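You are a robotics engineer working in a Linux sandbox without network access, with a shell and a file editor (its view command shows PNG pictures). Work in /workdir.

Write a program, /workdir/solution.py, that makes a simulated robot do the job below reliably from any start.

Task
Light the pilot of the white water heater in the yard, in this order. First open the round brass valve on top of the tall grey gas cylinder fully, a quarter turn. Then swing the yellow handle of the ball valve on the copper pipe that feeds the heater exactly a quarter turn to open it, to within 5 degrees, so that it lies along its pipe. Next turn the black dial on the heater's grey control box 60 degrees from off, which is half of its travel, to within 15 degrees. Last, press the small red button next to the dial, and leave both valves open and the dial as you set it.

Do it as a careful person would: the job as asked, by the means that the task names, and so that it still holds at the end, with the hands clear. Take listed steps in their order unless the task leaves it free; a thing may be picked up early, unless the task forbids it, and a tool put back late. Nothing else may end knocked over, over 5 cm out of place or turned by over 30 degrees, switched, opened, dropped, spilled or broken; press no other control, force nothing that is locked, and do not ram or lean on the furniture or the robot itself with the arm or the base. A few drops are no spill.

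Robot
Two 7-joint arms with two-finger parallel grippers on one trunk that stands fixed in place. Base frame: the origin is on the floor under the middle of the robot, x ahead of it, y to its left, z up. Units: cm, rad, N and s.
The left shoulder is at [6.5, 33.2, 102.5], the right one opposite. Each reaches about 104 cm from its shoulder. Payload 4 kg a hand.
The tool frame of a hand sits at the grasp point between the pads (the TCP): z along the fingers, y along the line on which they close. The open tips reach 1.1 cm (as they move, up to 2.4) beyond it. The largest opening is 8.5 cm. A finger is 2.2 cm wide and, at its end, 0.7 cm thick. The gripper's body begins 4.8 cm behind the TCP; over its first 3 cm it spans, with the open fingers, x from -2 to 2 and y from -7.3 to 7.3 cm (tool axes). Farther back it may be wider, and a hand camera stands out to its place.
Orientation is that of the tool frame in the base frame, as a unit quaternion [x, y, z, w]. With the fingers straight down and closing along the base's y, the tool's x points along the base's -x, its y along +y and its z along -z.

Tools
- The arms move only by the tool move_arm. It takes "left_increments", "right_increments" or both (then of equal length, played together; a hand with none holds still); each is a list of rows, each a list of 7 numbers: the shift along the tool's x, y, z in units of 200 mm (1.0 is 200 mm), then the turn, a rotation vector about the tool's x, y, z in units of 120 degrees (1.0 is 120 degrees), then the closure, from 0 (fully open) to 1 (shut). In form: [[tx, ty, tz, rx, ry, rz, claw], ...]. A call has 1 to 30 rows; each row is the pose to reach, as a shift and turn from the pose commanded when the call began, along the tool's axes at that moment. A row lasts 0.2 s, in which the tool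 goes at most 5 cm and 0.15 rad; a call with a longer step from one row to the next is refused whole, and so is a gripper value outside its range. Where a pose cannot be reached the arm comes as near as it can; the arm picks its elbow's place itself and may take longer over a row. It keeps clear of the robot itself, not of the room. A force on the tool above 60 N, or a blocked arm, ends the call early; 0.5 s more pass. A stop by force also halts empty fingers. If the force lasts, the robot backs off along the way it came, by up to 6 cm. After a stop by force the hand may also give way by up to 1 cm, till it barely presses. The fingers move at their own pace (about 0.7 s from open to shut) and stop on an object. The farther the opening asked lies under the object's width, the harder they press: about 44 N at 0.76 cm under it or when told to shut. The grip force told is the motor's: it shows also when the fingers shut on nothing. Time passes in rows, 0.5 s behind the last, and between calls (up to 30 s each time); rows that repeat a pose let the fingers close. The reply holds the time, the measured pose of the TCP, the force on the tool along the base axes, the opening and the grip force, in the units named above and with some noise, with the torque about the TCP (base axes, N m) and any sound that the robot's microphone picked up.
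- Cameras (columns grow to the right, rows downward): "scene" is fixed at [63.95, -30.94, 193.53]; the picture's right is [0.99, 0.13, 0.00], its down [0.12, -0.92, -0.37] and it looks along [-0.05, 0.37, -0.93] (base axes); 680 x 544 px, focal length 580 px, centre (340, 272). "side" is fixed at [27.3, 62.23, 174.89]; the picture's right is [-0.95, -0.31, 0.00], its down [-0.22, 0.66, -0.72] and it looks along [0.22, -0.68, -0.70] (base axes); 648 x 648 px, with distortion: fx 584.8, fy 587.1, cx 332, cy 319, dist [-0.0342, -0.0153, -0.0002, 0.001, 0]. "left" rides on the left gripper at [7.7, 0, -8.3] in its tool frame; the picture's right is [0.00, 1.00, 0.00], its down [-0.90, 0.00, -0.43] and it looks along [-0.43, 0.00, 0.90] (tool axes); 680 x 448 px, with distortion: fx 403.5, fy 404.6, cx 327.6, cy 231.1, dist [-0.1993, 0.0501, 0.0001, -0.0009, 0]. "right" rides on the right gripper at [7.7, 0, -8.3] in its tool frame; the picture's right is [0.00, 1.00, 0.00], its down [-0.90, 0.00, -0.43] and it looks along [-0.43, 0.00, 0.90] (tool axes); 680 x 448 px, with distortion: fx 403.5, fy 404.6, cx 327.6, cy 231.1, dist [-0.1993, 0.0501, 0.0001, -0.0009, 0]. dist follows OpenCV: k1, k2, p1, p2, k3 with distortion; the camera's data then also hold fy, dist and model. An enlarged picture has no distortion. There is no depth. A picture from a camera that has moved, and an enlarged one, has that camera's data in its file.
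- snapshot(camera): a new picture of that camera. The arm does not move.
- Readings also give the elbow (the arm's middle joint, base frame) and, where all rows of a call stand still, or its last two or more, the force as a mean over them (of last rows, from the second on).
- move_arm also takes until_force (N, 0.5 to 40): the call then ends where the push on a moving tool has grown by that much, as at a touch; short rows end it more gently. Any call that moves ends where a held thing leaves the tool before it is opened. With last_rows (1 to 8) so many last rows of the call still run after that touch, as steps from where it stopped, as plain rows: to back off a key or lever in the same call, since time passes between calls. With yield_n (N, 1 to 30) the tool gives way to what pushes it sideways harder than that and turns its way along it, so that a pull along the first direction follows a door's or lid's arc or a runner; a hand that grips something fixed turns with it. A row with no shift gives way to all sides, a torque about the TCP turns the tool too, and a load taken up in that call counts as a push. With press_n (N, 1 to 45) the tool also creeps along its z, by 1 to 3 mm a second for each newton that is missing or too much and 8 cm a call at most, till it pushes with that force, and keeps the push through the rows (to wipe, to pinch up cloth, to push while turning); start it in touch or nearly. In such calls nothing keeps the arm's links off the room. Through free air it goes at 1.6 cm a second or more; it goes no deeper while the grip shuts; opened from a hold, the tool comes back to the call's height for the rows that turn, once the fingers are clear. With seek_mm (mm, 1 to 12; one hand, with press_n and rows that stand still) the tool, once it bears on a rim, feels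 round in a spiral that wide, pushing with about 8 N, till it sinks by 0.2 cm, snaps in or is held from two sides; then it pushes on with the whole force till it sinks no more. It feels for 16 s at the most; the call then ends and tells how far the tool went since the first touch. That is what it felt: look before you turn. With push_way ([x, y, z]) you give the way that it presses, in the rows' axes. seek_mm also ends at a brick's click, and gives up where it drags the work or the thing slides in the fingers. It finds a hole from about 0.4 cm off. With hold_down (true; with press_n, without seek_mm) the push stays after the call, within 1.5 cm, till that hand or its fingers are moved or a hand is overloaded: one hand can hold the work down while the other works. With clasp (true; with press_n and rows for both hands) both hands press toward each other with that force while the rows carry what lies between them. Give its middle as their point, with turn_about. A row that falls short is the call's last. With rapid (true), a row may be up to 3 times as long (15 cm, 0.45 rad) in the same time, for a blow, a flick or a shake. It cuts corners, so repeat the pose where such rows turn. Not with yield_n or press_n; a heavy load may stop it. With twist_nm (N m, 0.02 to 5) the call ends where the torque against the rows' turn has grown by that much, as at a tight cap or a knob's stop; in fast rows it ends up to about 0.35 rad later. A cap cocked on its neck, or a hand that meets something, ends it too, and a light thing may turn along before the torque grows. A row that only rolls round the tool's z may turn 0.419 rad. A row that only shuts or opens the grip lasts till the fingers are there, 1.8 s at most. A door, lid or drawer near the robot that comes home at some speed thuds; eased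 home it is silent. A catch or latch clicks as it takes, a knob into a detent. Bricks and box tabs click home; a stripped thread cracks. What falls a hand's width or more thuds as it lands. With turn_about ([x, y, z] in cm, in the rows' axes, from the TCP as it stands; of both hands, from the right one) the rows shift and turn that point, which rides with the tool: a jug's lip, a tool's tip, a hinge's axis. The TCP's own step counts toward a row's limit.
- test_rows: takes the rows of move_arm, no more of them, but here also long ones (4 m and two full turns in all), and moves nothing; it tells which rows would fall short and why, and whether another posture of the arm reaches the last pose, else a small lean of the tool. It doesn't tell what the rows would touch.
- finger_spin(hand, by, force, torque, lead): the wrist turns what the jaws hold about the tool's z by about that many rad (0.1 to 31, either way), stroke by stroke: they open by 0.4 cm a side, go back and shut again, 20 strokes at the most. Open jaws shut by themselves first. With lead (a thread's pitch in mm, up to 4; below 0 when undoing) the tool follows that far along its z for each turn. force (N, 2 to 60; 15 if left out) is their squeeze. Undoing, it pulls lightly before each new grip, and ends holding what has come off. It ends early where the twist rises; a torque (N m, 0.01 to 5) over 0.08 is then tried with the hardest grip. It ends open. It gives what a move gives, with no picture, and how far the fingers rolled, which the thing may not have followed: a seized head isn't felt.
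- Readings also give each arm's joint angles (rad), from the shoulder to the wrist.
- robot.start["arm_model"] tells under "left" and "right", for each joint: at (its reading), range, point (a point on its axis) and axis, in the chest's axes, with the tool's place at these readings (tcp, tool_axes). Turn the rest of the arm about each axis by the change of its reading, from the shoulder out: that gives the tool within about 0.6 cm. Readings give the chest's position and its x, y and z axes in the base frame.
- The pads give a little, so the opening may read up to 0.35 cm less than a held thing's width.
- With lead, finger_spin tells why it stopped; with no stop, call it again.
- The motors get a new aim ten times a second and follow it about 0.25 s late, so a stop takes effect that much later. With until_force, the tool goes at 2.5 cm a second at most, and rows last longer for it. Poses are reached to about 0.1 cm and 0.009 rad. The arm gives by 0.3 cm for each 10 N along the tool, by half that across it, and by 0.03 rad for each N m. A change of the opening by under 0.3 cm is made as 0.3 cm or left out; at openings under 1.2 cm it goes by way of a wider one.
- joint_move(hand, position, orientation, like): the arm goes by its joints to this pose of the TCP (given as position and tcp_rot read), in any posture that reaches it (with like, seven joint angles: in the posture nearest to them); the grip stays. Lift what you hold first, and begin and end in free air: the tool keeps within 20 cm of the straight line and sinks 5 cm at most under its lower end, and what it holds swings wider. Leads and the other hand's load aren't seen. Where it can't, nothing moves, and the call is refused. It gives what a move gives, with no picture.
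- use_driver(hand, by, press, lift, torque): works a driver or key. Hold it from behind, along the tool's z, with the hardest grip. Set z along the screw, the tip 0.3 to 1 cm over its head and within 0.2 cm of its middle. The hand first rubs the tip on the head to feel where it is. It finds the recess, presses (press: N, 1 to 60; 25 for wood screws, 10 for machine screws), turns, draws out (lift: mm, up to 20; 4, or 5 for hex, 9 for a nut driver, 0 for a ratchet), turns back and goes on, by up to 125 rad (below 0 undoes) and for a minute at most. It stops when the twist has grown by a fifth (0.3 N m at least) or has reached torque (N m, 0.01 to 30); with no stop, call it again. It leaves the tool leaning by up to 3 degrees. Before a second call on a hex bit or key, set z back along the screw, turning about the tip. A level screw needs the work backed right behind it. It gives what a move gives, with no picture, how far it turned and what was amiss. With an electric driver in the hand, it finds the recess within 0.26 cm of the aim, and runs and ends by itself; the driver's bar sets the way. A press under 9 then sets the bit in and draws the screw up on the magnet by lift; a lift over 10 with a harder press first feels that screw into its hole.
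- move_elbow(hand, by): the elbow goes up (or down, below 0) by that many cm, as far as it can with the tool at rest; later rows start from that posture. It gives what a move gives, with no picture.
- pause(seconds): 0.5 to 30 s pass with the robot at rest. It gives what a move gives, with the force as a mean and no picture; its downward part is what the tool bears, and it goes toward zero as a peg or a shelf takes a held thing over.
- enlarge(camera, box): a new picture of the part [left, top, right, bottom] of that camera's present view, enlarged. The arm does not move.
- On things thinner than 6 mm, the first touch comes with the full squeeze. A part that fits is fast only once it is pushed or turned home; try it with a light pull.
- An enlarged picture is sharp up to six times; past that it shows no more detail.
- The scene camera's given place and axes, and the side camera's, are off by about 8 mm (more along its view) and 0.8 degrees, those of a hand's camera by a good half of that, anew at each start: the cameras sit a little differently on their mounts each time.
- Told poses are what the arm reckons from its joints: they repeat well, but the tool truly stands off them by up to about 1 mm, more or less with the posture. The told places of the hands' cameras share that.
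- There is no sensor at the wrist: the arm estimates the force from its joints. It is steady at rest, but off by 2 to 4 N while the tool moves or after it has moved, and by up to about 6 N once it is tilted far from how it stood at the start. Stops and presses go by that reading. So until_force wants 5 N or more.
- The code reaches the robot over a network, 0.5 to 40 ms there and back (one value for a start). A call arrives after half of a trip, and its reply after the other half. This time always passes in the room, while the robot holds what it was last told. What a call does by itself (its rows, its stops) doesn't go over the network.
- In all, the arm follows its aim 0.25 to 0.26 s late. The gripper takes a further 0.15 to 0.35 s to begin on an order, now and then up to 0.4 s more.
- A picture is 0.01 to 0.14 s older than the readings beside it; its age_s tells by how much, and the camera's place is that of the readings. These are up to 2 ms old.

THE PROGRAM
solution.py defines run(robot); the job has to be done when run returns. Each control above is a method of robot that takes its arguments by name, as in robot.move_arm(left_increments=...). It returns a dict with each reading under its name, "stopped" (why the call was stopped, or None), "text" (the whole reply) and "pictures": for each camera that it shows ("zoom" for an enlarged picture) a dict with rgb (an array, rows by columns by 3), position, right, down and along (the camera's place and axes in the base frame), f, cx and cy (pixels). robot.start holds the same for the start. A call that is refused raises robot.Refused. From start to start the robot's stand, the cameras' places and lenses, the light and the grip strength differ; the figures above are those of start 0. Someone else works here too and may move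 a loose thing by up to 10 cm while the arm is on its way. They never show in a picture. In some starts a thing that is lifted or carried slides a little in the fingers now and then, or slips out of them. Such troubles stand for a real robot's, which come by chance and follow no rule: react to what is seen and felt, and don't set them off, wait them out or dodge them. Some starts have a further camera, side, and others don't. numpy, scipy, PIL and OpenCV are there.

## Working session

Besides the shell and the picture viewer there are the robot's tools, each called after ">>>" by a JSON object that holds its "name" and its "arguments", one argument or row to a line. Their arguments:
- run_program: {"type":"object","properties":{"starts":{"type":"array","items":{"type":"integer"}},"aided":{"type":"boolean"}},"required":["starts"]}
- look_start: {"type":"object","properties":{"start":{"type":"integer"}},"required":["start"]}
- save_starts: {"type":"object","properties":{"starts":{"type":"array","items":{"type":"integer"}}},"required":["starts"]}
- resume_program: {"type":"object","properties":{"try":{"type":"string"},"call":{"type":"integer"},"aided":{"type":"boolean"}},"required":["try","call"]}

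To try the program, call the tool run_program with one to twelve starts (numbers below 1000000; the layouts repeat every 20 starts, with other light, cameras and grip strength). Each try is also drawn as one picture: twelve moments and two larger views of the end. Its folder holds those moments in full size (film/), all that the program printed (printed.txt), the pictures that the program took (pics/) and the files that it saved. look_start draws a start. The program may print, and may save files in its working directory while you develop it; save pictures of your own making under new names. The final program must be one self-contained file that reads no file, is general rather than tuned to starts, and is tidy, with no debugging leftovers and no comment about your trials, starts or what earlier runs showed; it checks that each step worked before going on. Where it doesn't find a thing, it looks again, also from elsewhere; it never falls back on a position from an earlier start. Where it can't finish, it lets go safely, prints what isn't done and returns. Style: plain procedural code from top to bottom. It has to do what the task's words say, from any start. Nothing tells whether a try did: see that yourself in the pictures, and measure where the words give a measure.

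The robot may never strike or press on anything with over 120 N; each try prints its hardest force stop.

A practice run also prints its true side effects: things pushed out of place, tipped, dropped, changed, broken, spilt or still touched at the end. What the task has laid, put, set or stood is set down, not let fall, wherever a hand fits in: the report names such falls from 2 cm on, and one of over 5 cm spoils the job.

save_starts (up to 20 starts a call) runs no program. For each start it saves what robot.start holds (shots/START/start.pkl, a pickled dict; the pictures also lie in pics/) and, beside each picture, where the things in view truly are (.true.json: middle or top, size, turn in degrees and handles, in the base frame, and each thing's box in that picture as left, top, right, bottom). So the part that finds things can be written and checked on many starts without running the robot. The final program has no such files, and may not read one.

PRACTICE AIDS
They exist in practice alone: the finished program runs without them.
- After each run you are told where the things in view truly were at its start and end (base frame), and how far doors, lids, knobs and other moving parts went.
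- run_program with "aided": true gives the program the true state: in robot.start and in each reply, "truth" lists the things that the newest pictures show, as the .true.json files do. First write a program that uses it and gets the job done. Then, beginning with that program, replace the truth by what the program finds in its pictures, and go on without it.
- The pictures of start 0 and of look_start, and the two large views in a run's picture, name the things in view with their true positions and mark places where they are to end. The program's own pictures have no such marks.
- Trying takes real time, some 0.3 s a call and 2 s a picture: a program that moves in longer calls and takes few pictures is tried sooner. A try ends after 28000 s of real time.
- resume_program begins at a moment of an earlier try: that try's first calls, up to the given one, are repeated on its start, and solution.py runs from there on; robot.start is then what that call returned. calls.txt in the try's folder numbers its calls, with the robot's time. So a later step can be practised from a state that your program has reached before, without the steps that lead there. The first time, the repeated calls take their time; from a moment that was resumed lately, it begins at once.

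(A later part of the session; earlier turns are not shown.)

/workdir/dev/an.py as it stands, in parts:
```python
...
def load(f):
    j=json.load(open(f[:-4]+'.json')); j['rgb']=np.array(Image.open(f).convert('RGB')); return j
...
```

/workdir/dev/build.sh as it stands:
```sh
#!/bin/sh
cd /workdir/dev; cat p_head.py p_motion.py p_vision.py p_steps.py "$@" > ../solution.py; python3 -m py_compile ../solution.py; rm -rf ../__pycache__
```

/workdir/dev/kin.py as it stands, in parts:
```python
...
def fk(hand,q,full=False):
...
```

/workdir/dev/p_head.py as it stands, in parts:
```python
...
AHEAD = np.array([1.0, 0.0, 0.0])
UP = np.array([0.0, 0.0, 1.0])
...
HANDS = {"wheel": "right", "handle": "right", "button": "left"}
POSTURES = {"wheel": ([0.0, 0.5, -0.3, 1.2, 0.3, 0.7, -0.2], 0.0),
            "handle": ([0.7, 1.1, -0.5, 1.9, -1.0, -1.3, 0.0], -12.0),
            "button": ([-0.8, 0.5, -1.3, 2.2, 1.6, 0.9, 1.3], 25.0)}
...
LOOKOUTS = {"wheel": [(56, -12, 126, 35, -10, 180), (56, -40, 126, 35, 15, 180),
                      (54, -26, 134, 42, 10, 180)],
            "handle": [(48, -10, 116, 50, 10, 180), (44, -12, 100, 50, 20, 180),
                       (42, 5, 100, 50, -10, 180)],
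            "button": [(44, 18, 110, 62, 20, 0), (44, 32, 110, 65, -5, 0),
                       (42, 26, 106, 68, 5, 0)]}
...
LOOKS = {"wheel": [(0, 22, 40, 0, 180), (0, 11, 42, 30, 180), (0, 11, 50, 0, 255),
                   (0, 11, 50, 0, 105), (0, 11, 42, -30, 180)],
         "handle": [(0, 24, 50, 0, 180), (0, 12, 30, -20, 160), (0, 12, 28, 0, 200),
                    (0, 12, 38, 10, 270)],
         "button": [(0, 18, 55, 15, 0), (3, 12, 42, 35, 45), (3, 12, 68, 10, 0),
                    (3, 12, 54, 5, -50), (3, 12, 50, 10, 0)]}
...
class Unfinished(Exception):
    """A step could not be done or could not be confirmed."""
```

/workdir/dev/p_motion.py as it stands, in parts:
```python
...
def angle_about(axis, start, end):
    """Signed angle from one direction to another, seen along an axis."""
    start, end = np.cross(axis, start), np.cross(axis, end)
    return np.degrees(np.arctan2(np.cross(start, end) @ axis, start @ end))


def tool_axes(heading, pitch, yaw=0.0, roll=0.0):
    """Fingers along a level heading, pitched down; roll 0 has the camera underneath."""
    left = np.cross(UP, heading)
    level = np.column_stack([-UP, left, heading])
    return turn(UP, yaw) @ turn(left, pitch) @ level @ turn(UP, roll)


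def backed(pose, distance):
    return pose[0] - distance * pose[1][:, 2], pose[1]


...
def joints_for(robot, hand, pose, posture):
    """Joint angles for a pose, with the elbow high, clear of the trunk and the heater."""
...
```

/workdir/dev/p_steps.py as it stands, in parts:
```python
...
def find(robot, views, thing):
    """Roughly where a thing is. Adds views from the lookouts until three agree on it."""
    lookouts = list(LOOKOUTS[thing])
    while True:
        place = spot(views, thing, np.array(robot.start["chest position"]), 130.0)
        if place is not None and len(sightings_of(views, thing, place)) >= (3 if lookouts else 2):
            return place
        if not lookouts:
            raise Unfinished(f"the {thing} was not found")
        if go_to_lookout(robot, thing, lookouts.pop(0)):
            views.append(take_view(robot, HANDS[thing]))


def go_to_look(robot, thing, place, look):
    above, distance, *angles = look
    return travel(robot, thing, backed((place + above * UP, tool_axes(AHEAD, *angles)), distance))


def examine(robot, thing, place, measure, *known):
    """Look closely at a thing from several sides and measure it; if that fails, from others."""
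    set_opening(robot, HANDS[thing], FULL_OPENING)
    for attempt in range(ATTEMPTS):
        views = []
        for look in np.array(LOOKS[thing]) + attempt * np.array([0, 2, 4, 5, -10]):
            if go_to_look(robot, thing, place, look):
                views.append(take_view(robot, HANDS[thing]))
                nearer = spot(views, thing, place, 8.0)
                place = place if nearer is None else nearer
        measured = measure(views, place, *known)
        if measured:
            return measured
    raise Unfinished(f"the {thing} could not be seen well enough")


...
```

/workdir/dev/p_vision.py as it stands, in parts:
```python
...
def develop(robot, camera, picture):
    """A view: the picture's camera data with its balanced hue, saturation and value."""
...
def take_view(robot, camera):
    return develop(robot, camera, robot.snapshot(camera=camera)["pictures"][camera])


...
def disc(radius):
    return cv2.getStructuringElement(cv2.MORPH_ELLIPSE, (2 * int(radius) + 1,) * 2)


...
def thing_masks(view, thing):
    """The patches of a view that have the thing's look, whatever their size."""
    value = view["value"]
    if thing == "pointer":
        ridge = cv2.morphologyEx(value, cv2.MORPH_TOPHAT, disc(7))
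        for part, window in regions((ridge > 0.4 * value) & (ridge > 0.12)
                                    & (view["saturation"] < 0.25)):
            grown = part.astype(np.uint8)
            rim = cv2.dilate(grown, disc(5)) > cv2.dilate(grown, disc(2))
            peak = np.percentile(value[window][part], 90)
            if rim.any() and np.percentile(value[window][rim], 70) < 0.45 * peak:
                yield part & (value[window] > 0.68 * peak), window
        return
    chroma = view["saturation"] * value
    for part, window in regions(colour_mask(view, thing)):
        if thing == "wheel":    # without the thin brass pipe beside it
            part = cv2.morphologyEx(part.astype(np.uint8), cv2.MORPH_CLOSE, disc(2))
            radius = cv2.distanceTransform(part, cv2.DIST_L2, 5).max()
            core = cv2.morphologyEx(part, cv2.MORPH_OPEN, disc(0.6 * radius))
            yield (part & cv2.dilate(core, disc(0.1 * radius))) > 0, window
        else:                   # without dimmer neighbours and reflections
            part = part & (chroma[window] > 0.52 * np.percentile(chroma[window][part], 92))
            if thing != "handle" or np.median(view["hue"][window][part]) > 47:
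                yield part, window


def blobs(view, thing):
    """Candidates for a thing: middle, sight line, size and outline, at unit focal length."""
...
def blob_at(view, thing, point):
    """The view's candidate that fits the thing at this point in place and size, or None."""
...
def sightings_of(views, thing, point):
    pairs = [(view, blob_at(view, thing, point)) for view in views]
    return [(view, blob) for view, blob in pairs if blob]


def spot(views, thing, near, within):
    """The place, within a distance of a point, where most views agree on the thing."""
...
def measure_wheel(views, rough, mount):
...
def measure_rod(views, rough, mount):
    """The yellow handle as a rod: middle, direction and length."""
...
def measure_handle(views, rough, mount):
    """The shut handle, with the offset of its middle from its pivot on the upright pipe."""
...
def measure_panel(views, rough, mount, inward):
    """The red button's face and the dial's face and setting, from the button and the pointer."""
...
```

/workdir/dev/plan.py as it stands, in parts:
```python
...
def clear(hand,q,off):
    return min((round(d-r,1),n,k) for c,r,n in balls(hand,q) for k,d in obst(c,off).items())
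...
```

View /workdir/runs/012_start3/film.png

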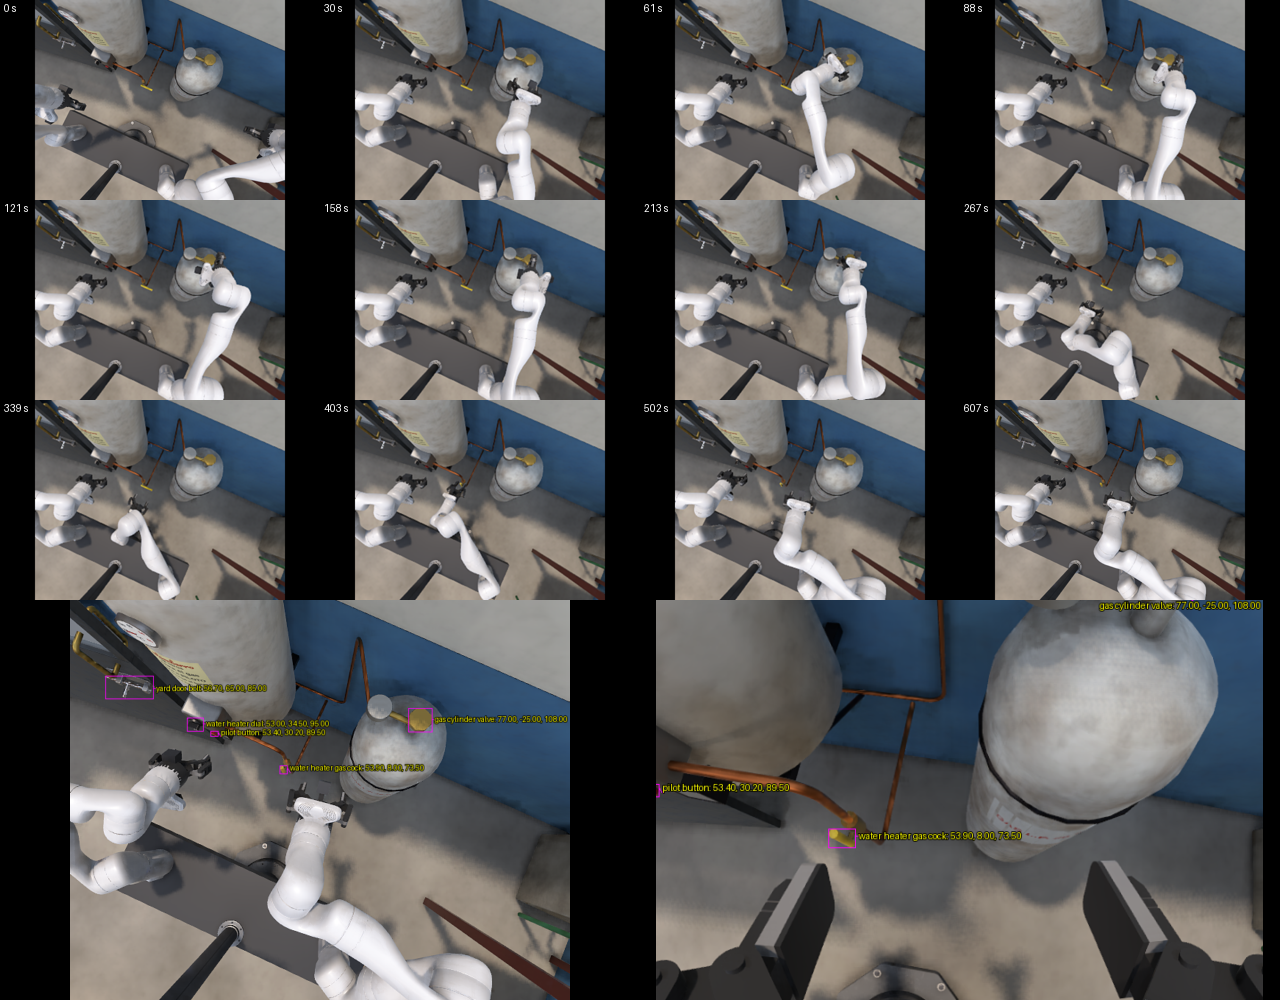

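```bash
cd /workdir/dev; cat > p6.py <<'E'
import plan,types,pickle,glob,json
from plan import *
exec(open('p_head.py').read()+open('p_motion.py').read())
_b=plan.balls
def balls(hand,q):
    P,T=fk(hand,q); return _b(hand,q)+[(P+T@[0,s*4.7,0],1.3,'tip') for s in (-1,1)]
plan.balls=balls
robot=types.SimpleNamespace(start=S)
def lo(th,k):
    l=LOOKOUTS[th][k]; return joints_for(robot,HANDS[th],(np.array(l[:3],float),tool_axes(AHEAD,*l[3:])),POSTURES[th])
def lk(th,p,k=0):
    a,d,*an=LOOKS[th][k]; return joints_for(robot,HANDS[th],backed((p+a*UP,tool_axes(AHEAD,*an)),d),POSTURES[th])
def path(h,a,b,off): return min(clear(h,a+(b-a)*t,off) for t in np.linspace(0,1,25))
seen=set(); qr=lo('wheel',0); ql=lo('button',0)
for dd in sorted(glob.glob('../shots/*'),key=lambda s:int(s.split('/')[-1])):
    s=pickle.load(open(dd+'/start.pkl','rb')); j=json.load(open(dd+'/pics/000_scene.true.json')); j=j if isinstance(j,list) else j['things']
    off=np.array([t for t in j if t['name']=='gas cylinder valve'][0]['centre'])-[82,-25,108]
    r,l=np.array(s['right_joint angles']),np.array(s['left_joint angles'])
    key=(tuple(off),tuple((r/.3).round()),tuple((l/.3).round()))
    if key in seen: continue
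    seen.add(key)
    print(dd[9:],off,'R',*path('right',r,qr,off),'| L',*path('left',l,lk('button',np.array([58,30.2,89.5])+off),off),'|',*path('left',l,ql,off))
E
python3 p6.py
```

```text
0 [0. 0. 0.] R 22.8 fore pole | L 10.6 tip dial | 19.2 tip box
1 [ 0. -5.  0.] R 23.0 cam heater | L 10.5 tip box | 17.8 tip box
2 [0. 5. 0.] R 13.3 kn stand | L 10.4 tip box | 20.4 tip box
3 [-5.  0.  0.] R 15.1 tip wheel | L 10.5 tip dial | 15.4 tip box
4 [0. 0. 0.] R 13.8 kn stand | L 10.5 tip box | 19.2 tip box
5 [ 0. -5.  0.] R 18.1 kn stand | L 10.5 tip box | 17.8 tip box
6 [0. 5. 0.] R 13.4 kn stand | L 10.3 tip dial | 20.3 tip box
7 [-5.  0.  0.] R 15.1 tip wheel | L 10.0 tip dial | 14.9 tip box
8 [0. 0. 0.] R 13.8 kn stand | L 10.4 tip box | 19.1 tip box
9 [ 0. -5.  0.] R 18.0 kn stand | L 10.7 tip box | 18.1 tip box
10 [0. 5. 0.] R 13.4 kn stand | L 10.5 tip box | 21.2 tip box
11 [-5.  0.  0.] R 23.1 fore pole | L 10.5 tip dial | 15.4 tip box
12 [0. 0. 0.] R 13.8 kn stand | L 10.7 tip box | 18.7 bx heater
13 [ 0. -5.  0.] R 18.1 kn stand | L 10.5 tip box | 17.7 tip box
14 [0. 5. 0.] R 13.4 kn stand | L 10.7 tip dial | 20.0 bx heater
15 [-5.  0.  0.] R 23.3 tip reg | L 9.4 tip box | 11.8 cam heater
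16 [0. 5. 0.] R 13.3 kn stand | L 9.6 tip box | 15.6 fore pole
17 [-5.  0.  0.] R 15.1 tip wheel | L 10.6 tip box | 15.4 tip box
18 [-5.  0.  0.] R 22.2 fore pole | L 10.5 tip box | 15.4 tip box
20 [0. 0. 0.] R 13.9 kn stand | L 10.5 tip dial | 18.7 fore pole
21 [ 0. -5.  0.] R 23.0 cam heater | L 10.6 tip box | 17.9 tip box
22 [0. 5. 0.] R 22.3 fore pole | L 9.9 tip box | 13.4 fore pole
23 [-5.  0.  0.] R 22.5 fore pole | L 9.6 tip dial | 14.2 bx heater
45 [ 0. -5.  0.] R 23.2 cam heater | L 10.6 tip box | 18.0 tip box
66 [0. 5. 0.] R 22.1 fore pole | L 9.7 tip dial | 12.9 fore pole
87 [-5.  0.  0.] R 23.0 fore pole | L 10.5 tip dial | 15.4 tip box
108 [0. 0. 0.] R 23.3 fore pole | L 10.6 tip box | 19.2 tip box
129 [ 0. -5.  0.] R 23.0 cam heater | L 10.3 tip box | 17.6 tip box
150 [0. 5. 0.] R 22.2 fore pole | L 9.8 tip box | 13.4 fore pole
1011 [-5.  0.  0.] R 22.1 fore pole | L 10.5 tip dial | 15.4 tip box
2032 [0. 0. 0.] R 23.1 fore pole | L 10.5 tip box | 19.2 tip box
3053 [ 0. -5.  0.] R 18.1 kn stand | L 10.7 tip box | 18.1 tip box
4074 [0. 5. 0.] R 13.3 kn stand | L 10.4 tip dial | 15.8 fore pole
5095 [-5.  0.  0.] R 22.3 fore pole | L 10.1 tip dial | 14.9 tip box
70137 [-5.  0.  0.] R 22.7 fore pole | L 10.5 tip dial | 15.4 tip box
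80158 [-5.  0.  0.] R 22.2 fore pole | L 10.6 tip box | 15.4 tip box
90179 [-5.  0.  0.] R 22.3 fore pole | L 10.5 tip dial | 15.4 tip box
123456 [0. 5. 0.] R 22.5 fore pole | L 10.3 tip dial | 20.6 tip box
```

```bash
cd /workdir/dev; cat > tf.py <<'E'
import pickle,glob,types,time,sys,json,collections
exec(open('p_head.py').read()+open('p_motion.py').read()+open('p_vision.py').read())
from PIL import Image
np.set_printoptions(precision=1,suppress=True,linewidth=200)
def load(f):
    j=json.load(open(f[:-4]+'.json')); j['rgb']=np.array(Image.open(f).convert('RGB')); return j
tally=collections.Counter()
for dd in sorted(glob.glob('../shots/*'),key=lambda s:int(s.split('/')[-1])):
    s=pickle.load(open(dd+'/start.pkl','rb')); robot=types.SimpleNamespace(start=s)
    j=json.load(open(dd+'/pics/000_scene.true.json')); j=j if isinstance(j,list) else j['things']
    off=np.array([t for t in j if t['name']=='gas cylinder valve'][0]['centre'])-[82,-25,108]
    tr={'wheel':off+[82,-25,108],'handle':off+[58.8,4,70],'button':off+[58.2,30.2,89.5]}
    V={c:develop(robot,c,p) for c,p in s['pictures'].items()}
    for th,p in tr.items():
        n=0
        for v in V.values():
            b=blob_at(v,th,p); n+=b is not None
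        tally[th,'true',n]+=1
        tally[th,'blobs']+=sum(len(blobs(v,th)) for v in V.values())
        for v in V.values():
            b=blob_at(v,th,p); v['blobs'][th]=[x for x in v['blobs'][th] if x is not b]
        a=spot(list(V.values()),th,np.array([0,0,102.]),130)
        k=0 if a is None else len(sightings_of(V.values(),th,a)); tally[th,'false',k]+=1
        if k: print(dd[9:],th,k,a-off,[c for c,v in V.items() if blob_at(v,th,a)])
for k in sorted(tally,key=str): print(k,tally[k])
E
python3 tf.py
```

```text
5 button 2 [ 54.8  52.9 126. ] ['scene', 'side']
8 button 2 [ 44.7  27.2 146.1] ['scene', 'side']
10 wheel 2 [61.3  7.4 69. ] ['right', 'side']
13 wheel 2 [61.6  8.4 67.3] ['right', 'side']
14 wheel 2 [59.8  3.2 71.7] ['right', 'side']
15 button 2 [ 32.7 -58.4  61.3] ['scene', 'right']
16 button 2 [ 45.7  60.2 106.1] ['scene', 'side']
21 button 2 [ 31.6 -74.8  15. ] ['right', 'side']
87 button 2 [ 38.1  -5.  126. ] ['scene', 'side']
2032 button 2 [ 38.9 -26.1 127. ] ['scene', 'side']
4074 button 2 [ 36.   45.8 123.8] ['scene', 'side']
70137 button 2 [ 44.8 -24.4 147.9] ['scene', 'side']
123456 button 2 [ 38.  -18.8 137.8] ['scene', 'side']
('button', 'blobs') 2912
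('button', 'false', 0) 30
('button', 'false', 2) 10
('button', 'true', 3) 21
('button', 'true', 4) 19
('handle', 'blobs') 175
('handle', 'false', 0) 40
('handle', 'true', 3) 3
('handle', 'true', 4) 37
('wheel', 'blobs') 435
('wheel', 'false', 0) 37
('wheel', 'false', 2) 3
('wheel', 'true', 1) 3
('wheel', 'true', 2) 37
```

```bash
cd /workdir/dev; python3 - <<'E'
s=open('p_vision.py').read()
s=s.replace('''            yield (part & cv2.dilate(core, disc(0.1 * radius))) > 0, window
''','''            if core.sum() < 9 * radius ** 2:    # plump, unlike a rod
                yield (part & cv2.dilate(core, disc(0.1 * radius))) > 0, window
''')
open('p_vision.py','w').write(s)
s=open('p_steps.py').read()
s=s.replace("until three agree on it","until enough agree on it").replace(">= (3 if lookouts else 2)",">= (4 if lookouts else 3)")
open('p_steps.py','w').write(s)
E
python3 tf.py | grep wheel
cat > tp.py <<'E'
import pickle,glob,types,time,sys,json,collections,re,os
from multiprocessing import Pool
os.environ['OMP_NUM_THREADS']='1'
exec(open('p_head.py').read()+open('p_motion.py').read()+open('p_vision.py').read())
from PIL import Image
cv2.setNumThreads(1)
np.set_printoptions(precision=2,suppress=True,linewidth=200)
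def load(f):
    j=json.load(open(f[:-4]+'.json')); j['rgb']=np.array(Image.open(f).convert('RGB')); return j
def job(a):
    d,seed=a; rng=np.random.default_rng(seed)
    def spoiler():
        g=np.exp(rng.uniform(-.4,.3))*np.exp(rng.uniform(-.09,.09,3)); gam=np.exp(rng.uniform(-.15,.15)); bl=rng.uniform(.1,1.1); nz=rng.uniform(0,5); sat=rng.uniform(.85,1.15)
        def f(p):
            x=p['rgb'].astype(np.float32)/255; m=x.mean(2,keepdims=True); x=np.clip(m+(x-m)*sat,0,1)
            x=cv2.GaussianBlur(x**gam*g,(0,0),bl)*255+rng.normal(0,nz,x.shape)
            return {**p,'rgb':np.clip(x,0,255).astype(np.uint8)}
        f.desc=(g,round(gam,2),round(bl,2),round(nz,1),round(sat,2))
        return f
    sp={c:spoiler() for c in ('left','right')}
    P={c:[sp[c](load(f)) for f in sorted(glob.glob(d+'/pics/*_%s.png'%c))] for c in sp}
    robot=types.SimpleNamespace(start={'pictures':{c:P[c][0] for c in P}})
    R=[develop(robot,'right',p) for p in P['right'][-13:]]; Lv=[develop(robot,'left',p) for p in P['left'][-12:]]
    w=float(re.search(r"measure_wheel.*?array\(\[ *([\d.]+), *([-\d.]+)",open(d+'/trace.txt').read())[1]),float(re.search(r"measure_wheel.*?array\(\[ *([\d.]+) *, *([-\d.]+)",open(d+'/trace.txt').read())[2])
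    off=np.array([round((w[0]-82)/5)*5,round((w[1]+25)/5)*5,0.])
    out={}
    def pl(v,t,p):
        a=spot(v,t,p,8.); return p if a is None else a
    W=measure_wheel(R[:5],pl(R[:5],'wheel',off+[82,-25,108]),np.zeros(6)); out['W']=W and np.abs(W['centre']-off-[82,-25,108]).max()
    m=W['mount'] if W else np.zeros(6)
    H=measure_handle(R[5:9],pl(R[5:9],'handle',off+[58.8,4,70]),m); out['H']=H and np.abs(H['middle']-H['offset']*H['way']-off-[58.8,8,70]).max()
    H2=measure_rod(R[9:13],pl(R[9:13],'handle',off+[58.8,8,74]),m); out['Hang']=H2 and abs(np.degrees(np.arctan(H2['way'][1]/H2['way'][2])))
    for k,(v,ang) in enumerate([(Lv[:5],0),(Lv[5:10],61.2)]):
        Pn=measure_panel(v,pl(v,'button',off+[58,30.2,89.5]),np.zeros(6),AHEAD)
        out['B%d'%k]=Pn and np.abs(Pn['button']-off-[58,30.2,89.5]).max(); out['D%d'%k]=Pn and np.abs(Pn['dial']-off-[56.4,34.5,95]).max(); out['A%d'%k]=Pn and abs(angle_about(AHEAD,UP,Pn['pointer'])-ang)
    b,a=Lv[10:]; br=a['value']>cv2.dilate(b['value'],disc(4))+0.25; out['flame']=-np.count_nonzero(br&(a['hue']>150)&(a['hue']<260))
    return d,seed,out,{c:sp[c].desc for c in sp}
if __name__=='__main__':
    ds=sorted(glob.glob('../runs/009_*')+glob.glob('../runs/010_*'))
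    with Pool(min(os.cpu_count(),8)) as p: res=p.map(job,[(d,100*i+k) for i,d in enumerate(ds) for k in range(int(sys.argv[1]))])
    for key in res[0][2]:
        v=[r[2][key] for r in res]; ok=[x for x in v if x is not None]; print(key,'none',len(v)-len(ok),'of',len(v),np.percentile(ok,[50,90,100]))
    for d,seed,out,desc in res:
        bad=[k for k,x in out.items() if x is None or (x>(5 if k[0]=='A' else 2 if k=='Hang' else -20 if k=='flame' else 0.5))]
        if bad: print(d[8:],seed,{k:out[k] and round(float(out[k]),2) for k in bad},desc['right' if bad[0][0] in 'WH' else 'left'])
E
nproc; time python3 tp.py 8
```

```text
('wheel', 'blobs') 202
('wheel', 'false', 0) 40
('wheel', 'true', 1) 3
('wheel', 'true', 2) 37
2
W none 16 of 72 [0.09 0.14 0.23]
H none 16 of 72 [0.14 0.22 0.28]
Hang none 16 of 72 [0.22 0.36 0.49]
B0 none 16 of 72 [0.09 0.19 0.2 ]
D0 none 16 of 72 [0.15 0.27 0.28]
A0 none 16 of 72 [1.3  1.83 2.4 ]
B1 none 16 of 72 [0.08 0.2  0.21]
D1 none 16 of 72 [0.1  0.33 0.34]
A1 none 16 of 72 [0.55 1.88 2.09]
flame none 0 of 72 [-153. -144.  -56.]
010_start13 300 {'W': None, 'H': None, 'Hang': None, 'B0': None, 'D0': None, 'A0': None, 'B1': None, 'D1': None, 'A1': None} (array([0.97, 0.93, 0.95]), np.float64(1.13), 1.03, 1.8, 0.98)
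010_start13 301 {'W': None, 'H': None, 'Hang': None, 'B0': None, 'D0': None, 'A0': None, 'B1': None, 'D1': None, 'A1': None} (array([0.69, 0.65, 0.68]), np.float64(1.16), 0.76, 3.8, 0.9)
010_start13 302 {'W': None, 'H': None, 'Hang': None, 'B0': None, 'D0': None, 'A0': None, 'B1': None, 'D1': None, 'A1': None} (array([1.33, 1.14, 1.33]), np.float64(0.94), 0.23, 2.3, 0.94)
010_start13 303 {'W': None, 'H': None, 'Hang': None, 'B0': None, 'D0': None, 'A0': None, 'B1': None, 'D1': None, 'A1': None} (array([0.74, 0.75, 0.73]), np.float64(1.13), 0.66, 4.2, 1.01)
010_start13 304 {'W': None, 'H': None, 'Hang': None, 'B0': None, 'D0': None, 'A0': None, 'B1': None, 'D1': None, 'A1': None} (array([0.78, 0.82, 0.78]), np.float64(0.95), 0.15, 2.3, 0.97)
010_start13 305 {'W': None, 'H': None, 'Hang': None, 'B0': None, 'D0': None, 'A0': None, 'B1': None, 'D1': None, 'A1': None} (array([0.75, 0.73, 0.69]), np.float64(0.93), 0.11, 0.7, 0.89)
010_start13 306 {'W': None, 'H': None, 'Hang': None, 'B0': None, 'D0': None, 'A0': None, 'B1': None, 'D1': None, 'A1': None} (array([0.68, 0.64, 0.73]), np.float64(0.98), 0.21, 2.6, 0.9)
010_start13 307 {'W': None, 'H': None, 'Hang': None, 'B0': None, 'D0': None, 'A0': None, 'B1': None, 'D1': None, 'A1': None} (array([0.73, 0.81, 0.86]), np.float64(0.99), 0.2, 4.2, 1.13)
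010_start17 400 {'W': None, 'H': None, 'Hang': None, 'B0': None, 'D0': None, 'A0': None, 'B1': None, 'D1': None, 'A1': None} (array([1.23, 1.18, 1.11]), np.float64(0.87), 0.12, 0.5, 0.95)
010_start17 401 {'W': None, 'H': None, 'Hang': None, 'B0': None, 'D0': None, 'A0': None, 'B1': None, 'D1': None, 'A1': None} (array([0.93, 1.04, 1.05]), np.float64(0.91), 0.99, 0.2, 1.04)
010_start17 402 {'W': None, 'H': None, 'Hang': None, 'B0': None, 'D0': None, 'A0': None, 'B1': None, 'D1': None, 'A1': None} (array([0.88, 0.92, 0.91]), np.float64(0.91), 0.89, 2.8, 1.13)
010_start17 403 {'W': None, 'H': None, 'Hang': None, 'B0': None, 'D0': None, 'A0': None, 'B1': None, 'D1': None, 'A1': None} (array([0.65, 0.7 , 0.66]), np.float64(0.99), 0.88, 1.3, 0.85)
010_start17 404 {'W': None, 'H': None, 'Hang': None, 'B0': None, 'D0': None, 'A0': None, 'B1': None, 'D1': None, 'A1': None} (array([0.67, 0.68, 0.77]), np.float64(1.11), 0.68, 0.1, 0.98)
010_start17 405 {'W': None, 'H': None, 'Hang': None, 'B0': None, 'D0': None, 'A0': None, 'B1': None, 'D1': None, 'A1': None} (array([0.66, 0.73, 0.77]), np.float64(1.1), 0.47, 1.2, 1.14)
010_start17 406 {'W': None, 'H': None, 'Hang': None, 'B0': None, 'D0': None, 'A0': None, 'B1': None, 'D1': None, 'A1': None} (array([1.04, 1.06, 1.01]), np.float64(1.05), 0.53, 3.6, 0.88)
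010_start17 407 {'W': None, 'H': None, 'Hang': None, 'B0': None, 'D0': None, 'A0': None, 'B1': None, 'D1': None, 'A1': None} (array([0.76, 0.8 , 0.83]), np.float64(1.14), 0.69, 3.0, 0.87)
real	1m39.891s
user	3m5.634s
sys	0m0.897s
```

```bash
cd /workdir/dev; python3 - <<'E'
s=open('tp.py').read()
i=s.index('    w=float('); j=s.index('    off=np.array([round')
s=s[:i]+"""    w=[float(x) for x in re.search(r"find \\['wheel'\\].*-> \\[(.*)\\]",open(d+'/trace.txt').read())[1].split()]\n"""+s[j:]
s=s.replace('100*i+k','100*i+k+20')
open('tp.py','w').write(s)
E
time python3 tp.py 12
```

```text
W none 0 of 108 [0.1  0.25 0.26]
H none 0 of 108 [0.13 0.23 0.34]
Hang none 0 of 108 [0.21 0.43 0.49]
B0 none 0 of 108 [0.09 0.18 0.2 ]
D0 none 0 of 108 [0.13 0.26 0.29]
A0 none 0 of 108 [1.3  1.94 2.32]
B1 none 0 of 108 [0.08 0.2  0.22]
D1 none 0 of 108 [0.12 0.32 0.34]
A1 none 0 of 108 [0.67 1.83 2.07]
flame none 0 of 108 [-156. -143.  -68.]
real	2m33.412s
user	4m52.479s
sys	0m0.873s
```

```bash
cd /workdir/dev; python3 - <<'E'
s=open('p_steps.py').read()
old=s[s.index('        views = []\n'):s.index('    raise Unfinished(f"the {thing} could not')]
new='''        views = []
        for look in np.array(LOOKS[thing]) + attempt * np.array([0, 2, 4, 5, -10]):
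            if go_to_look(robot, thing, place, look):
                views.append(take_view(robot, HANDS[thing]))
        seen_at = spot(views, thing, place, 8.0)
        measured = None if seen_at is None else measure(views, seen_at, *known)
        if measured:
            return measured
'''
s=s.replace(old,new)
open('p_steps.py','w').write(s)
E
cat > inj2.py <<'E'

_run, _swing, _blobs, _flame = run, swing, blobs, shows_new_flame
_mode = {}
def run(robot):
    W = [t for t in robot.start['truth'] if t['name'] == 'gas cylinder valve'][0]['centre']
    _mode['m'] = {(82, -25): 'lost', (82, -30): 'refuse', (77, -25): 'noside'}[round(W[0]), round(W[1])]
    print(_mode)
    robot.start['pictures'].pop('side', None)
    _run(robot)
def blobs(view, thing):
    return [] if _mode['m'] == 'lost' and thing == 'handle' else _blobs(view, thing)
def swing(robot, hand, *a, **g):
    if _mode['m'] == 'refuse' and hand == 'left': robot.move_arm(left_increments=[[1, 0, 0, 0, 0, 0, 1]])
    return _swing(robot, hand, *a, **g)
E
./build.sh dbg2.py inj2.py
```

```text
(no output)
```

>>> {"name": "run_program", "arguments": {
  "starts": [4,9,15],
  "aided": true
}}

```text
start 4: the program ran to its end; ended at 52 s after 20 calls; force stops 0; side effects: none; picture: runs/013_start4/film.png
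truly, at the start (base frame, cm): gas cylinder valve middle [82.0, -25.0, 108.0], turned to 0.0 degrees (shut 0.0, open 90.0); water heater gas cock middle [58.9, 4.5, 70.0], turned to -0.0 degrees (shut 0.0, open 90.0); water heater dial middle [58.0, 34.5, 95.0], turned to -0.0 degrees (shut 0.0, open 120.0); pilot button middle [58.4, 30.2, 89.5], slid to -0.0 (shut 0.0, open 0.4)
truly, at the end (base frame, cm): gas cylinder valve middle [82.0, -25.0, 108.0], turned to 0.0 degrees (shut 0.0, open 90.0); water heater gas cock middle [58.9, 4.5, 70.0], turned to -0.0 degrees (shut 0.0, open 90.0); water heater dial middle [58.0, 34.5, 95.0], turned to -0.0 degrees (shut 0.0, open 120.0); pilot button middle [58.4, 30.2, 89.5], slid to -0.0 (shut 0.0, open 0.4)
truly, parts that move: gas cylinder valve turns from 0 (shut) to 90 (open) degrees: 0 at the start, 0 to 0 on the way, 0 at the end; water heater gas cock turns from 0 (shut) to 90 (open) degrees: -0 at the start, -0 to -0 on the way, -0 at the end; water heater dial turns from 0 (shut) to 120 (open) degrees: -0 at the start, -0 to -0 on the way, -0 at the end; pilot button slides from 0 (shut) to 4 (open) mm: -0 at the start, -0 to -0 on the way, -0 at the end; yard door bolt slides from 35 (shut) to 0 (open) mm: 0 at the start, 0 to 0 on the way, 0 at the end
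{'m': 'lost'}
Stopped: the handle was not found. Not done: open the cylinder valve, open the ball valve, set the dial, light the pilot.

start 9: the program ran to its end; ended at 218 s after 101 calls; force stops 0; side effects: none; picture: runs/013_start9/film.png
truly, at the start (base frame, cm): gas cylinder valve middle [82.0, -30.0, 108.0], turned to 0.0 degrees (shut 0.0, open 90.0); water heater gas cock middle [58.9, -0.5, 70.0], turned to -0.0 degrees (shut 0.0, open 90.0); water heater dial middle [58.0, 29.5, 95.0], turned to -0.0 degrees (shut 0.0, open 120.0); pilot button middle [58.4, 25.2, 89.5], slid to -0.0 (shut 0.0, open 0.4)
truly, at the end (base frame, cm): gas cylinder valve middle [82.0, -30.0, 108.0], turned to 90.0 degrees (shut 0.0, open 90.0); water heater gas cock middle [58.9, 3.0, 73.5], turned to 90.0 degrees (shut 0.0, open 90.0); water heater dial middle [58.0, 29.5, 95.0], turned to 0.8 degrees (shut 0.0, open 120.0); pilot button middle [58.4, 25.2, 89.5], slid to -0.0 (shut 0.0, open 0.4); yard door bolt middle [61.7, 60.0, 85.0], slid to 0.0 (shut 3.5, open 0.0)
truly, parts that move: gas cylinder valve turns from 0 (shut) to 90 (open) degrees: 0 at the start, 0 to 90 on the way, 90 at the end; water heater gas cock turns from 0 (shut) to 90 (open) degrees: -0 at the start, -0 to 90 on the way, 90 at the end; water heater dial turns from 0 (shut) to 120 (open) degrees: -0 at the start, -0 to 0.8 on the way, 0.8 at the end; pilot button slides from 0 (shut) to 4 (open) mm: -0 at the start, -0 to -0 on the way, -0 at the end; yard door bolt slides from 35 (shut) to 0 (open) mm: 0 at the start, 0 to 0 on the way, 0 at the end
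{'m': 'refuse'}
! swing ['right', 82.0, 100.0, 1.7] t=163.5 [57.86, 3.0, 76.7] F[-0.8, -4.6, -0.8] T[0.14, 0.11, 0.21] op1.81 -> False
Stopped: row 1 steps farther than a row can; nothing moved. Not done: set the dial, light the pilot.

start 15: the program ran to its end; ended at 279 s after 123 calls; force stops 0; side effects: none; picture: runs/013_start15/film.png
truly, at the start (base frame, cm): gas cylinder valve middle [77.0, -25.0, 108.0], turned to 0.0 degrees (shut 0.0, open 90.0); water heater gas cock middle [53.9, 4.5, 70.0], turned to -0.0 degrees (shut 0.0, open 90.0); water heater dial middle [53.0, 34.5, 95.0], turned to -0.0 degrees (shut 0.0, open 120.0); pilot button middle [53.4, 30.2, 89.5], slid to -0.0 (shut 0.0, open 0.4)
truly, at the end (base frame, cm): gas cylinder valve middle [77.0, -25.0, 108.0], turned to 90.0 degrees (shut 0.0, open 90.0); water heater gas cock middle [53.9, 8.0, 73.5], turned to 90.0 degrees (shut 0.0, open 90.0); water heater dial middle [53.0, 34.5, 95.0], turned to 62.1 degrees (shut 0.0, open 120.0); pilot button middle [53.4, 30.2, 89.5], slid to -0.0 (shut 0.0, open 0.4); yard door bolt middle [56.7, 65.0, 85.0], slid to 0.0 (shut 3.5, open 0.0)
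truly, parts that move: gas cylinder valve turns from 0 (shut) to 90 (open) degrees: 0 at the start, 0 to 90 on the way, 90 at the end; water heater gas cock turns from 0 (shut) to 90 (open) degrees: -0 at the start, -0 to 90 on the way, 90 at the end; water heater dial turns from 0 (shut) to 120 (open) degrees: -0 at the start, -0 to 62.1 on the way, 62.1 at the end; pilot button slides from 0 (shut) to 4 (open) mm: -0 at the start, -0 to 4 on the way, -0 at the end; yard door bolt slides from 35 (shut) to 0 (open) mm: 0 at the start, 0 to 0 on the way, 0 at the end
{'m': 'noside'}
! swing ['right', 82.0, 100.0, 1.7] t=173.0 [53.05, 8.06, 76.46] F[-2.5, -0.3, -0.2] T[-0.23, -0.05, -0.3] op1.79 -> False
Done: both valves are open, the dial is set and the pilot burns.
```

```bash
cd /workdir/dev; cat > p7.py <<'E'
src=open('p6.py').read(); exec(src[:src.index('seen=set()')])
P={'wheel':np.array([82,-25,108.]),'handle':np.array([58.8,4,70]),'button':np.array([58,30.2,89.5])}
def rep(tag,h,fa,fb): print(tag,*min(path(h,fa(o),fb(o),o) for o in OFF[:4]))
for th in P:
    h=HANDS[th]
    for k in range(3):
        if k: rep(f'{th} lookout {k-1}->{k}',h,lambda o:lo(th,k-1),lambda o:lo(th,k))
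        t2='wheel' if h=='right' else 'button'
        rep(f'{th} lookout {k}->far {t2}',h,lambda o:lo(th,k),lambda o:lk(t2,P[t2]+o))
    for k in range(len(LOOKS[th])):
        rep(f'{th} look {k-1}->{k}',h,lambda o:lk(th,P[th]+o,k-1),lambda o:lk(th,P[th]+o,k))
for k in range(3): rep(f'wheel lookout {k}->handle lookout 0','right',lambda o:lo('wheel',k),lambda o:lo('handle',0))
for k in range(4): rep(f'upright look {k}','right',lambda o:lk('handle',P['handle']+o+[0,4,3.9],k-1),lambda o:lk('handle',P['handle']+o+[0,4,3.9],k))
rep('handle last look->lookout','right',lambda o:lk('handle',P['handle']+o+[0,4,3.9],3),lambda o:lo('handle',0))
rep('wheel out->handle lookout','right',lambda o:joints_for(robot,'right',backed((P['wheel']+o,tool_axes(AHEAD,45,20,180)),18),POSTURES['wheel']),lambda o:lo('handle',0))
E
python3 p7.py; ./build.sh; awk 'length>100' ../solution.py; wc -l ../solution.py; sed -n '/^# -* motion/,/^# -* pictures/p' ../solution.py | tail -75; sed -n '/^# -* looking/,$p' ../solution.py
```

```text
wheel lookout 0->far wheel 18.4 tip wheel
wheel lookout 0->1 18.6 upper stand
wheel lookout 1->far wheel 19.1 fore stand
wheel lookout 1->2 7.9 fore stand
wheel lookout 2->far wheel 10.5 fore stand
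wheel look -1->0 6.9 tip reg
wheel look 0->1 7.0 tip wheel
wheel look 1->2 6.6 tip wheel
wheel look 2->3 8.5 tip wheel
wheel look 3->4 6.2 tip reg
handle lookout 0->far wheel 13.7 tip heater
handle lookout 0->1 16.1 fore stand
handle lookout 1->far wheel 16.1 fore stand
handle lookout 1->2 12.8 tip pipe
handle lookout 2->far wheel 5.1 tip heater
handle look -1->0 6.8 tip lever
handle look 0->1 7.8 tip lever
handle look 1->2 6.7 tip lever
handle look 2->3 6.0 tip lever
button lookout 0->far button 10.7 tip dial
button lookout 0->1 11.9 bx heater
button lookout 1->far button 10.7 tip dial
button lookout 1->2 12.0 tip dial
button lookout 2->far button 10.7 tip dial
button look -1->0 6.9 tip dial
button look 0->1 7.5 tip dial
button look 1->2 5.5 tip dial
button look 2->3 5.0 tip box
button look 3->4 5.7 tip box
wheel lookout 0->handle lookout 0 14.9 tip heater
wheel lookout 1->handle lookout 0 15.5 fore stand
wheel lookout 2->handle lookout 0 10.5 fore stand
upright look 0 7.1 tip pipe
upright look 1 9.1 tip lever
upright look 2 8.7 tip lever
upright look 3 7.1 tip pipe
handle last look->lookout 4.0 tip pipe
wheel out->handle lookout 12.4 tip wheel
694 ../solution.py
    closure = float(np.clip(1 - opening / FULL_OPENING, 0, 1))
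    rows = [(axes.T @ (p - position) / 20).tolist()
            + (Rotation.from_matrix(axes.T @ a).as_rotvec(degrees=True) / 120).tolist()
            + [closure] for p, a in poses]
    return keep(robot.move_arm(**{hand + "_increments": rows}, **guards))


def move(robot, hand, pose, opening, step=2.0, **guards):
    """Go straight to a nearby pose, by so many cm a row."""
    position, axes = pose_of(hand)
    twist = Rotation.from_matrix(axes.T @ pose[1]).as_rotvec()
    count = max(np.linalg.norm(pose[0] - position) / step, np.linalg.norm(twist) / 0.1)
    count = int(min(count + 1, 30))
    poses = [(position + share * (pose[0] - position),
              axes @ Rotation.from_rotvec(share * twist).as_matrix())
             for share in np.arange(1, count + 1) / count]
    return play(robot, hand, poses, opening, **guards)


def set_opening(robot, hand, opening):
    """Open or shut the fingers where they are; gives the opening that they reach."""
    return play(robot, hand, [pose_of(hand)] * 4, opening)[hand + "_opening"]


def withdraw(robot, hand, opening, distance=APPROACH):
    """Let go, then draw the hand back along its fingers."""
    set_opening(robot, hand, opening)
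    move(robot, hand, backed(pose_of(hand), distance), opening)


def grasp(robot, thing, pose, opening, least, most):
    """Take hold of a fixed thing of such a width, with the hand centred on it.

    Draws back and gives False if the fingers meet it on their way in, or miss it.
    """
    hand = HANDS[thing]
    if not travel(robot, thing, backed(pose, APPROACH)):
        return False
    set_opening(robot, hand, opening)
    reply = move(robot, hand, pose, opening, step=0.5, until_force=10)
    if not reply["stopped"] and not is_at(hand, pose, 0.12):
        reply = move(robot, hand, pose, opening, until_force=10)
    before, axes = pose_of(hand)
    if reply["stopped"] or not is_at(hand, pose) or not least < set_opening(robot, hand, 0) < most:
        withdraw(robot, hand, opening)
        return False
    shift = axes[:, 1] * ((pose_of(hand)[0] - before) @ axes[:, 1])
    play(robot, hand, [(before + shift, axes)] * 2, 0, origin=(before, axes))
    return True


def swing(robot, hand, path, start, end, opening, **guards):
    """Follow the poses path(angle) from one angle to another. Tells whether nothing stopped it."""
    count = int(min(abs(end - start) / 2 + 1, 28))
    poses = [path(angle) for angle in np.linspace(start, end, count + 1)[1:]]
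    reply = play(robot, hand, poses + poses[-1:] * 2, opening, origin=path(start), **guards)
    return not reply["stopped"]


def feel_for_stop(robot, hand, path, start, end):
    """Turn on about the vertical in small steps, of which the first six must run free.

    Tells whether the load rose as at a stop. Single torque readings are too rough for that.
    """
    loads = []
    for angle in np.arange(start, end, CREEP):
        if not swing(robot, hand, path, angle, angle + CREEP, 0):
            return False
        loads.append(-UP @ READINGS[hand + "_ft_torque"])
        if len(loads) > 10 and np.mean(loads[-4:]) - np.mean(loads[:6]) > FIRM:
            return True
    return False


# ---------------------------------------------------------------- pictures
# ----------------------------------------------------------------- looking

def find(robot, views, thing):
    """Roughly where a thing is. Adds views from the lookouts until enough agree on it."""
    lookouts = list(LOOKOUTS[thing])
    while True:
        place = spot(views, thing, np.array(robot.start["chest position"]), 130.0)
        if place is not None and len(sightings_of(views, thing, place)) >= (4 if lookouts else 3):
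            return place
        if not lookouts:
            raise Unfinished(f"the {thing} was not found")
        if go_to_lookout(robot, thing, lookouts.pop(0)):
            views.append(take_view(robot, HANDS[thing]))


def go_to_look(robot, thing, place, look):
    above, distance, *angles = look
    return travel(robot, thing, backed((place + above * UP, tool_axes(AHEAD, *angles)), distance))


def examine(robot, thing, place, measure, *known):
    """Look closely at a thing from several sides and measure it; if that fails, from others."""
    set_opening(robot, HANDS[thing], FULL_OPENING)
    for attempt in range(ATTEMPTS):
        views = []
        for look in np.array(LOOKS[thing]) + attempt * np.array([0, 2, 4, 5, -10]):
            if go_to_look(robot, thing, place, look):
                views.append(take_view(robot, HANDS[thing]))
        seen_at = spot(views, thing, place, 8.0)
        measured = None if seen_at is None else measure(views, seen_at, *known)
        if measured:
            return measured
    raise Unfinished(f"the {thing} could not be seen well enough")


def shows_new_flame(before, after):
    """Whether a bright, bluish patch has come up between two views from one pose."""
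    brighter = after["value"] > cv2.dilate(before["value"], disc(4)) + 0.25
    bluish = (after["hue"] > 150) & (after["hue"] < 260)
    return np.count_nonzero(brighter & bluish) >= 10


# ------------------------------------------------------------------- steps

def open_cylinder(robot, place):
    """Turn the cylinder's wheel anticlockwise to its stop, in two strokes. Gives the wheel."""
    hand, axes = HANDS["wheel"], tool_axes(AHEAD, 45, -25, 180)

    def path(angle):
        return wheel["centre"] + 0.3 * UP, turn(UP, angle) @ axes

    wheel = examine(robot, "wheel", place, measure_wheel, np.zeros(6))
    turned = 0.0
    for _ in range(2 * ATTEMPTS):
        lead = 0 if turned < 45 else 50     # of the wheel over the hand, in this stroke
        start, width = turned - lead, wheel["width"]
        if not grasp(robot, "wheel", path(start), FULL_OPENING, width - 1, width + 1):
            wheel = examine(robot, "wheel", wheel["centre"], measure_wheel, np.zeros(6))
            continue
        ran_free = swing(robot, hand, path, start, min(78 - lead, 50), 0, twist_nm=1.5)
        at_stop = ran_free and lead > 0 and feel_for_stop(robot, hand, path, 78 - lead, 105 - lead)
        turned = min(lead + angle_about(UP, axes[:, 1], pose_of(hand)[1][:, 1]), 90)
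        withdraw(robot, hand, FULL_OPENING, 3 * APPROACH if at_stop else APPROACH)
        if at_stop:
            return wheel
    raise Unfinished("the wheel was not felt to reach its stop")


def open_ball_valve(robot, place, mount):
    """Swing the handle anticlockwise until it lies along its pipe. Gives the way it faces."""
    hand = HANDS["handle"]
    go_to_lookout(robot, "handle", LOOKOUTS["handle"][0])
    handle = examine(robot, "handle", place, measure_handle, mount)
    inward, offset = handle["inward"], handle["offset"]
    pivot = handle["middle"] - offset * handle["way"]
    shut = unit(handle["way"] * [1, 1, 0])
    fingers = tool_axes(inward, 25)[:, 2]

    def path(angle):    # the fingers keep their slope and push the rod round like a fork
        way = turn(-inward, angle) @ shut
        across = unit(np.cross(fingers, way))
        return (pivot + (offset + handle["length"] / 4) * way - fingers,
                np.column_stack([np.cross(across, fingers), across, fingers]))

    angle = angle_about(-inward, shut, handle["way"])
    for _ in range(ATTEMPTS):
        if grasp(robot, "handle", path(angle), 4.5, 0.9, 2.2):
            loose = READINGS[hand + "_opening"] + 0.35
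            set_opening(robot, hand, loose)
            free = max(angle, 82)
            if swing(robot, hand, path, angle, free, loose, until_force=20):
                swing(robot, hand, path, free, 100, loose, until_force=10)    # on to its stop
            withdraw(robot, hand, 4.5)
        middle = pivot + offset * turn(-inward, 90) @ shut
        rod = examine(robot, "handle", middle, measure_rod, handle["mount"])
        way = rod["way"] * np.sign(rod["way"] @ (rod["middle"] - pivot))
        angle, pivot = angle_about(-inward, shut, way), rod["middle"] - offset * way
        if abs(angle - 90) < 3:
            go_to_lookout(robot, "handle", LOOKOUTS["handle"][0])
            return inward
    raise Unfinished(f"the handle stands at {angle:.0f} degrees")


def set_dial(robot, place, inward):
    """Turn the dial 60 degrees clockwise by its ridge. Gives the panel as it is then."""
    hand = HANDS["button"]

    def path(angle):
        return edge_pose(panel["dial"] + 1.3 * inward, turn(inward, angle) @ tool_axes(inward, 45))

    panel = examine(robot, "button", place, measure_panel, np.zeros(6), inward)
    off = angle = angle_about(inward, UP, panel["pointer"])
    for _ in range(ATTEMPTS):
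        if grasp(robot, "button", path(angle), 3.4, 0.5, 1.6):
            swing(robot, hand, path, angle, off + 60, 0, twist_nm=1.5)
            withdraw(robot, hand, 3.4)
        panel = examine(robot, "button", panel["button"], measure_panel, panel["mount"], inward)
        angle = angle_about(inward, UP, panel["pointer"])
        if abs(angle - off - 60) < 7:
            return panel
    raise Unfinished(f"the dial stands {angle - off:.0f} degrees from off")


def press_button(robot, panel, inward):
    """Press the button with the shut fingertips, leaning away from the dial, and see it light."""
    hand, axes = HANDS["button"], turn(inward, 60) @ tool_axes(inward, 45)
    watched = panel["button"]
    go_to_look(robot, "button", watched, LOOKS["button"][0])
    unlit = take_view(robot, hand)
    for attempt in range(ATTEMPTS):
        if attempt:
            panel = examine(robot, "button", panel["button"], measure_panel, panel["mount"], inward)
        ready = edge_pose(panel["button"] - inward, axes)
        set_opening(robot, hand, 0)
        if not travel(robot, "button", backed(ready, 4.0)):
            continue
        if not move(robot, hand, ready, 0, step=0.5, until_force=10)["stopped"]:
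            move(robot, hand, (ready[0] + 2.2 * inward, axes), 0, step=0.08, until_force=10)
            move(robot, hand, (pose_of(hand)[0] + 0.12 * inward, axes), 0)
            keep(robot.pause(seconds=3))
            move(robot, hand, ready, 0)
        withdraw(robot, hand, 0)
        set_opening(robot, hand, FULL_OPENING)
        if (go_to_look(robot, "button", watched, LOOKS["button"][0])
                and shows_new_flame(unlit, take_view(robot, hand))):
            return
    raise Unfinished("no pilot flame was seen")


def run(robot):
    keep(robot.start)
    to_do = ["open the cylinder valve", "open the ball valve", "set the dial", "light the pilot"]
    try:
        views = [develop(robot, camera, picture)
                 for camera, picture in robot.start["pictures"].items()]
        places = {thing: find(robot, views, thing) for thing in ("button", "wheel", "handle")}
        go_to_look(robot, "button", places["button"], LOOKS["button"][0])

        wheel = open_cylinder(robot, places["wheel"])
        to_do.pop(0)
        inward = open_ball_valve(robot, places["handle"], wheel["mount"])
        to_do.pop(0)
        panel = set_dial(robot, places["button"], inward)
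        to_do.pop(0)
        press_button(robot, panel, inward)
        print("Done: both valves are open, the dial is set and the pilot burns.")
    except (Unfinished, robot.Refused) as why:
        for hand in ("left", "right"):
            withdraw(robot, hand, min(READINGS[hand + "_opening"] + 2.5, FULL_OPENING))
        print(f"Stopped: {why}. Not done: {', '.join(to_do)}.")
```

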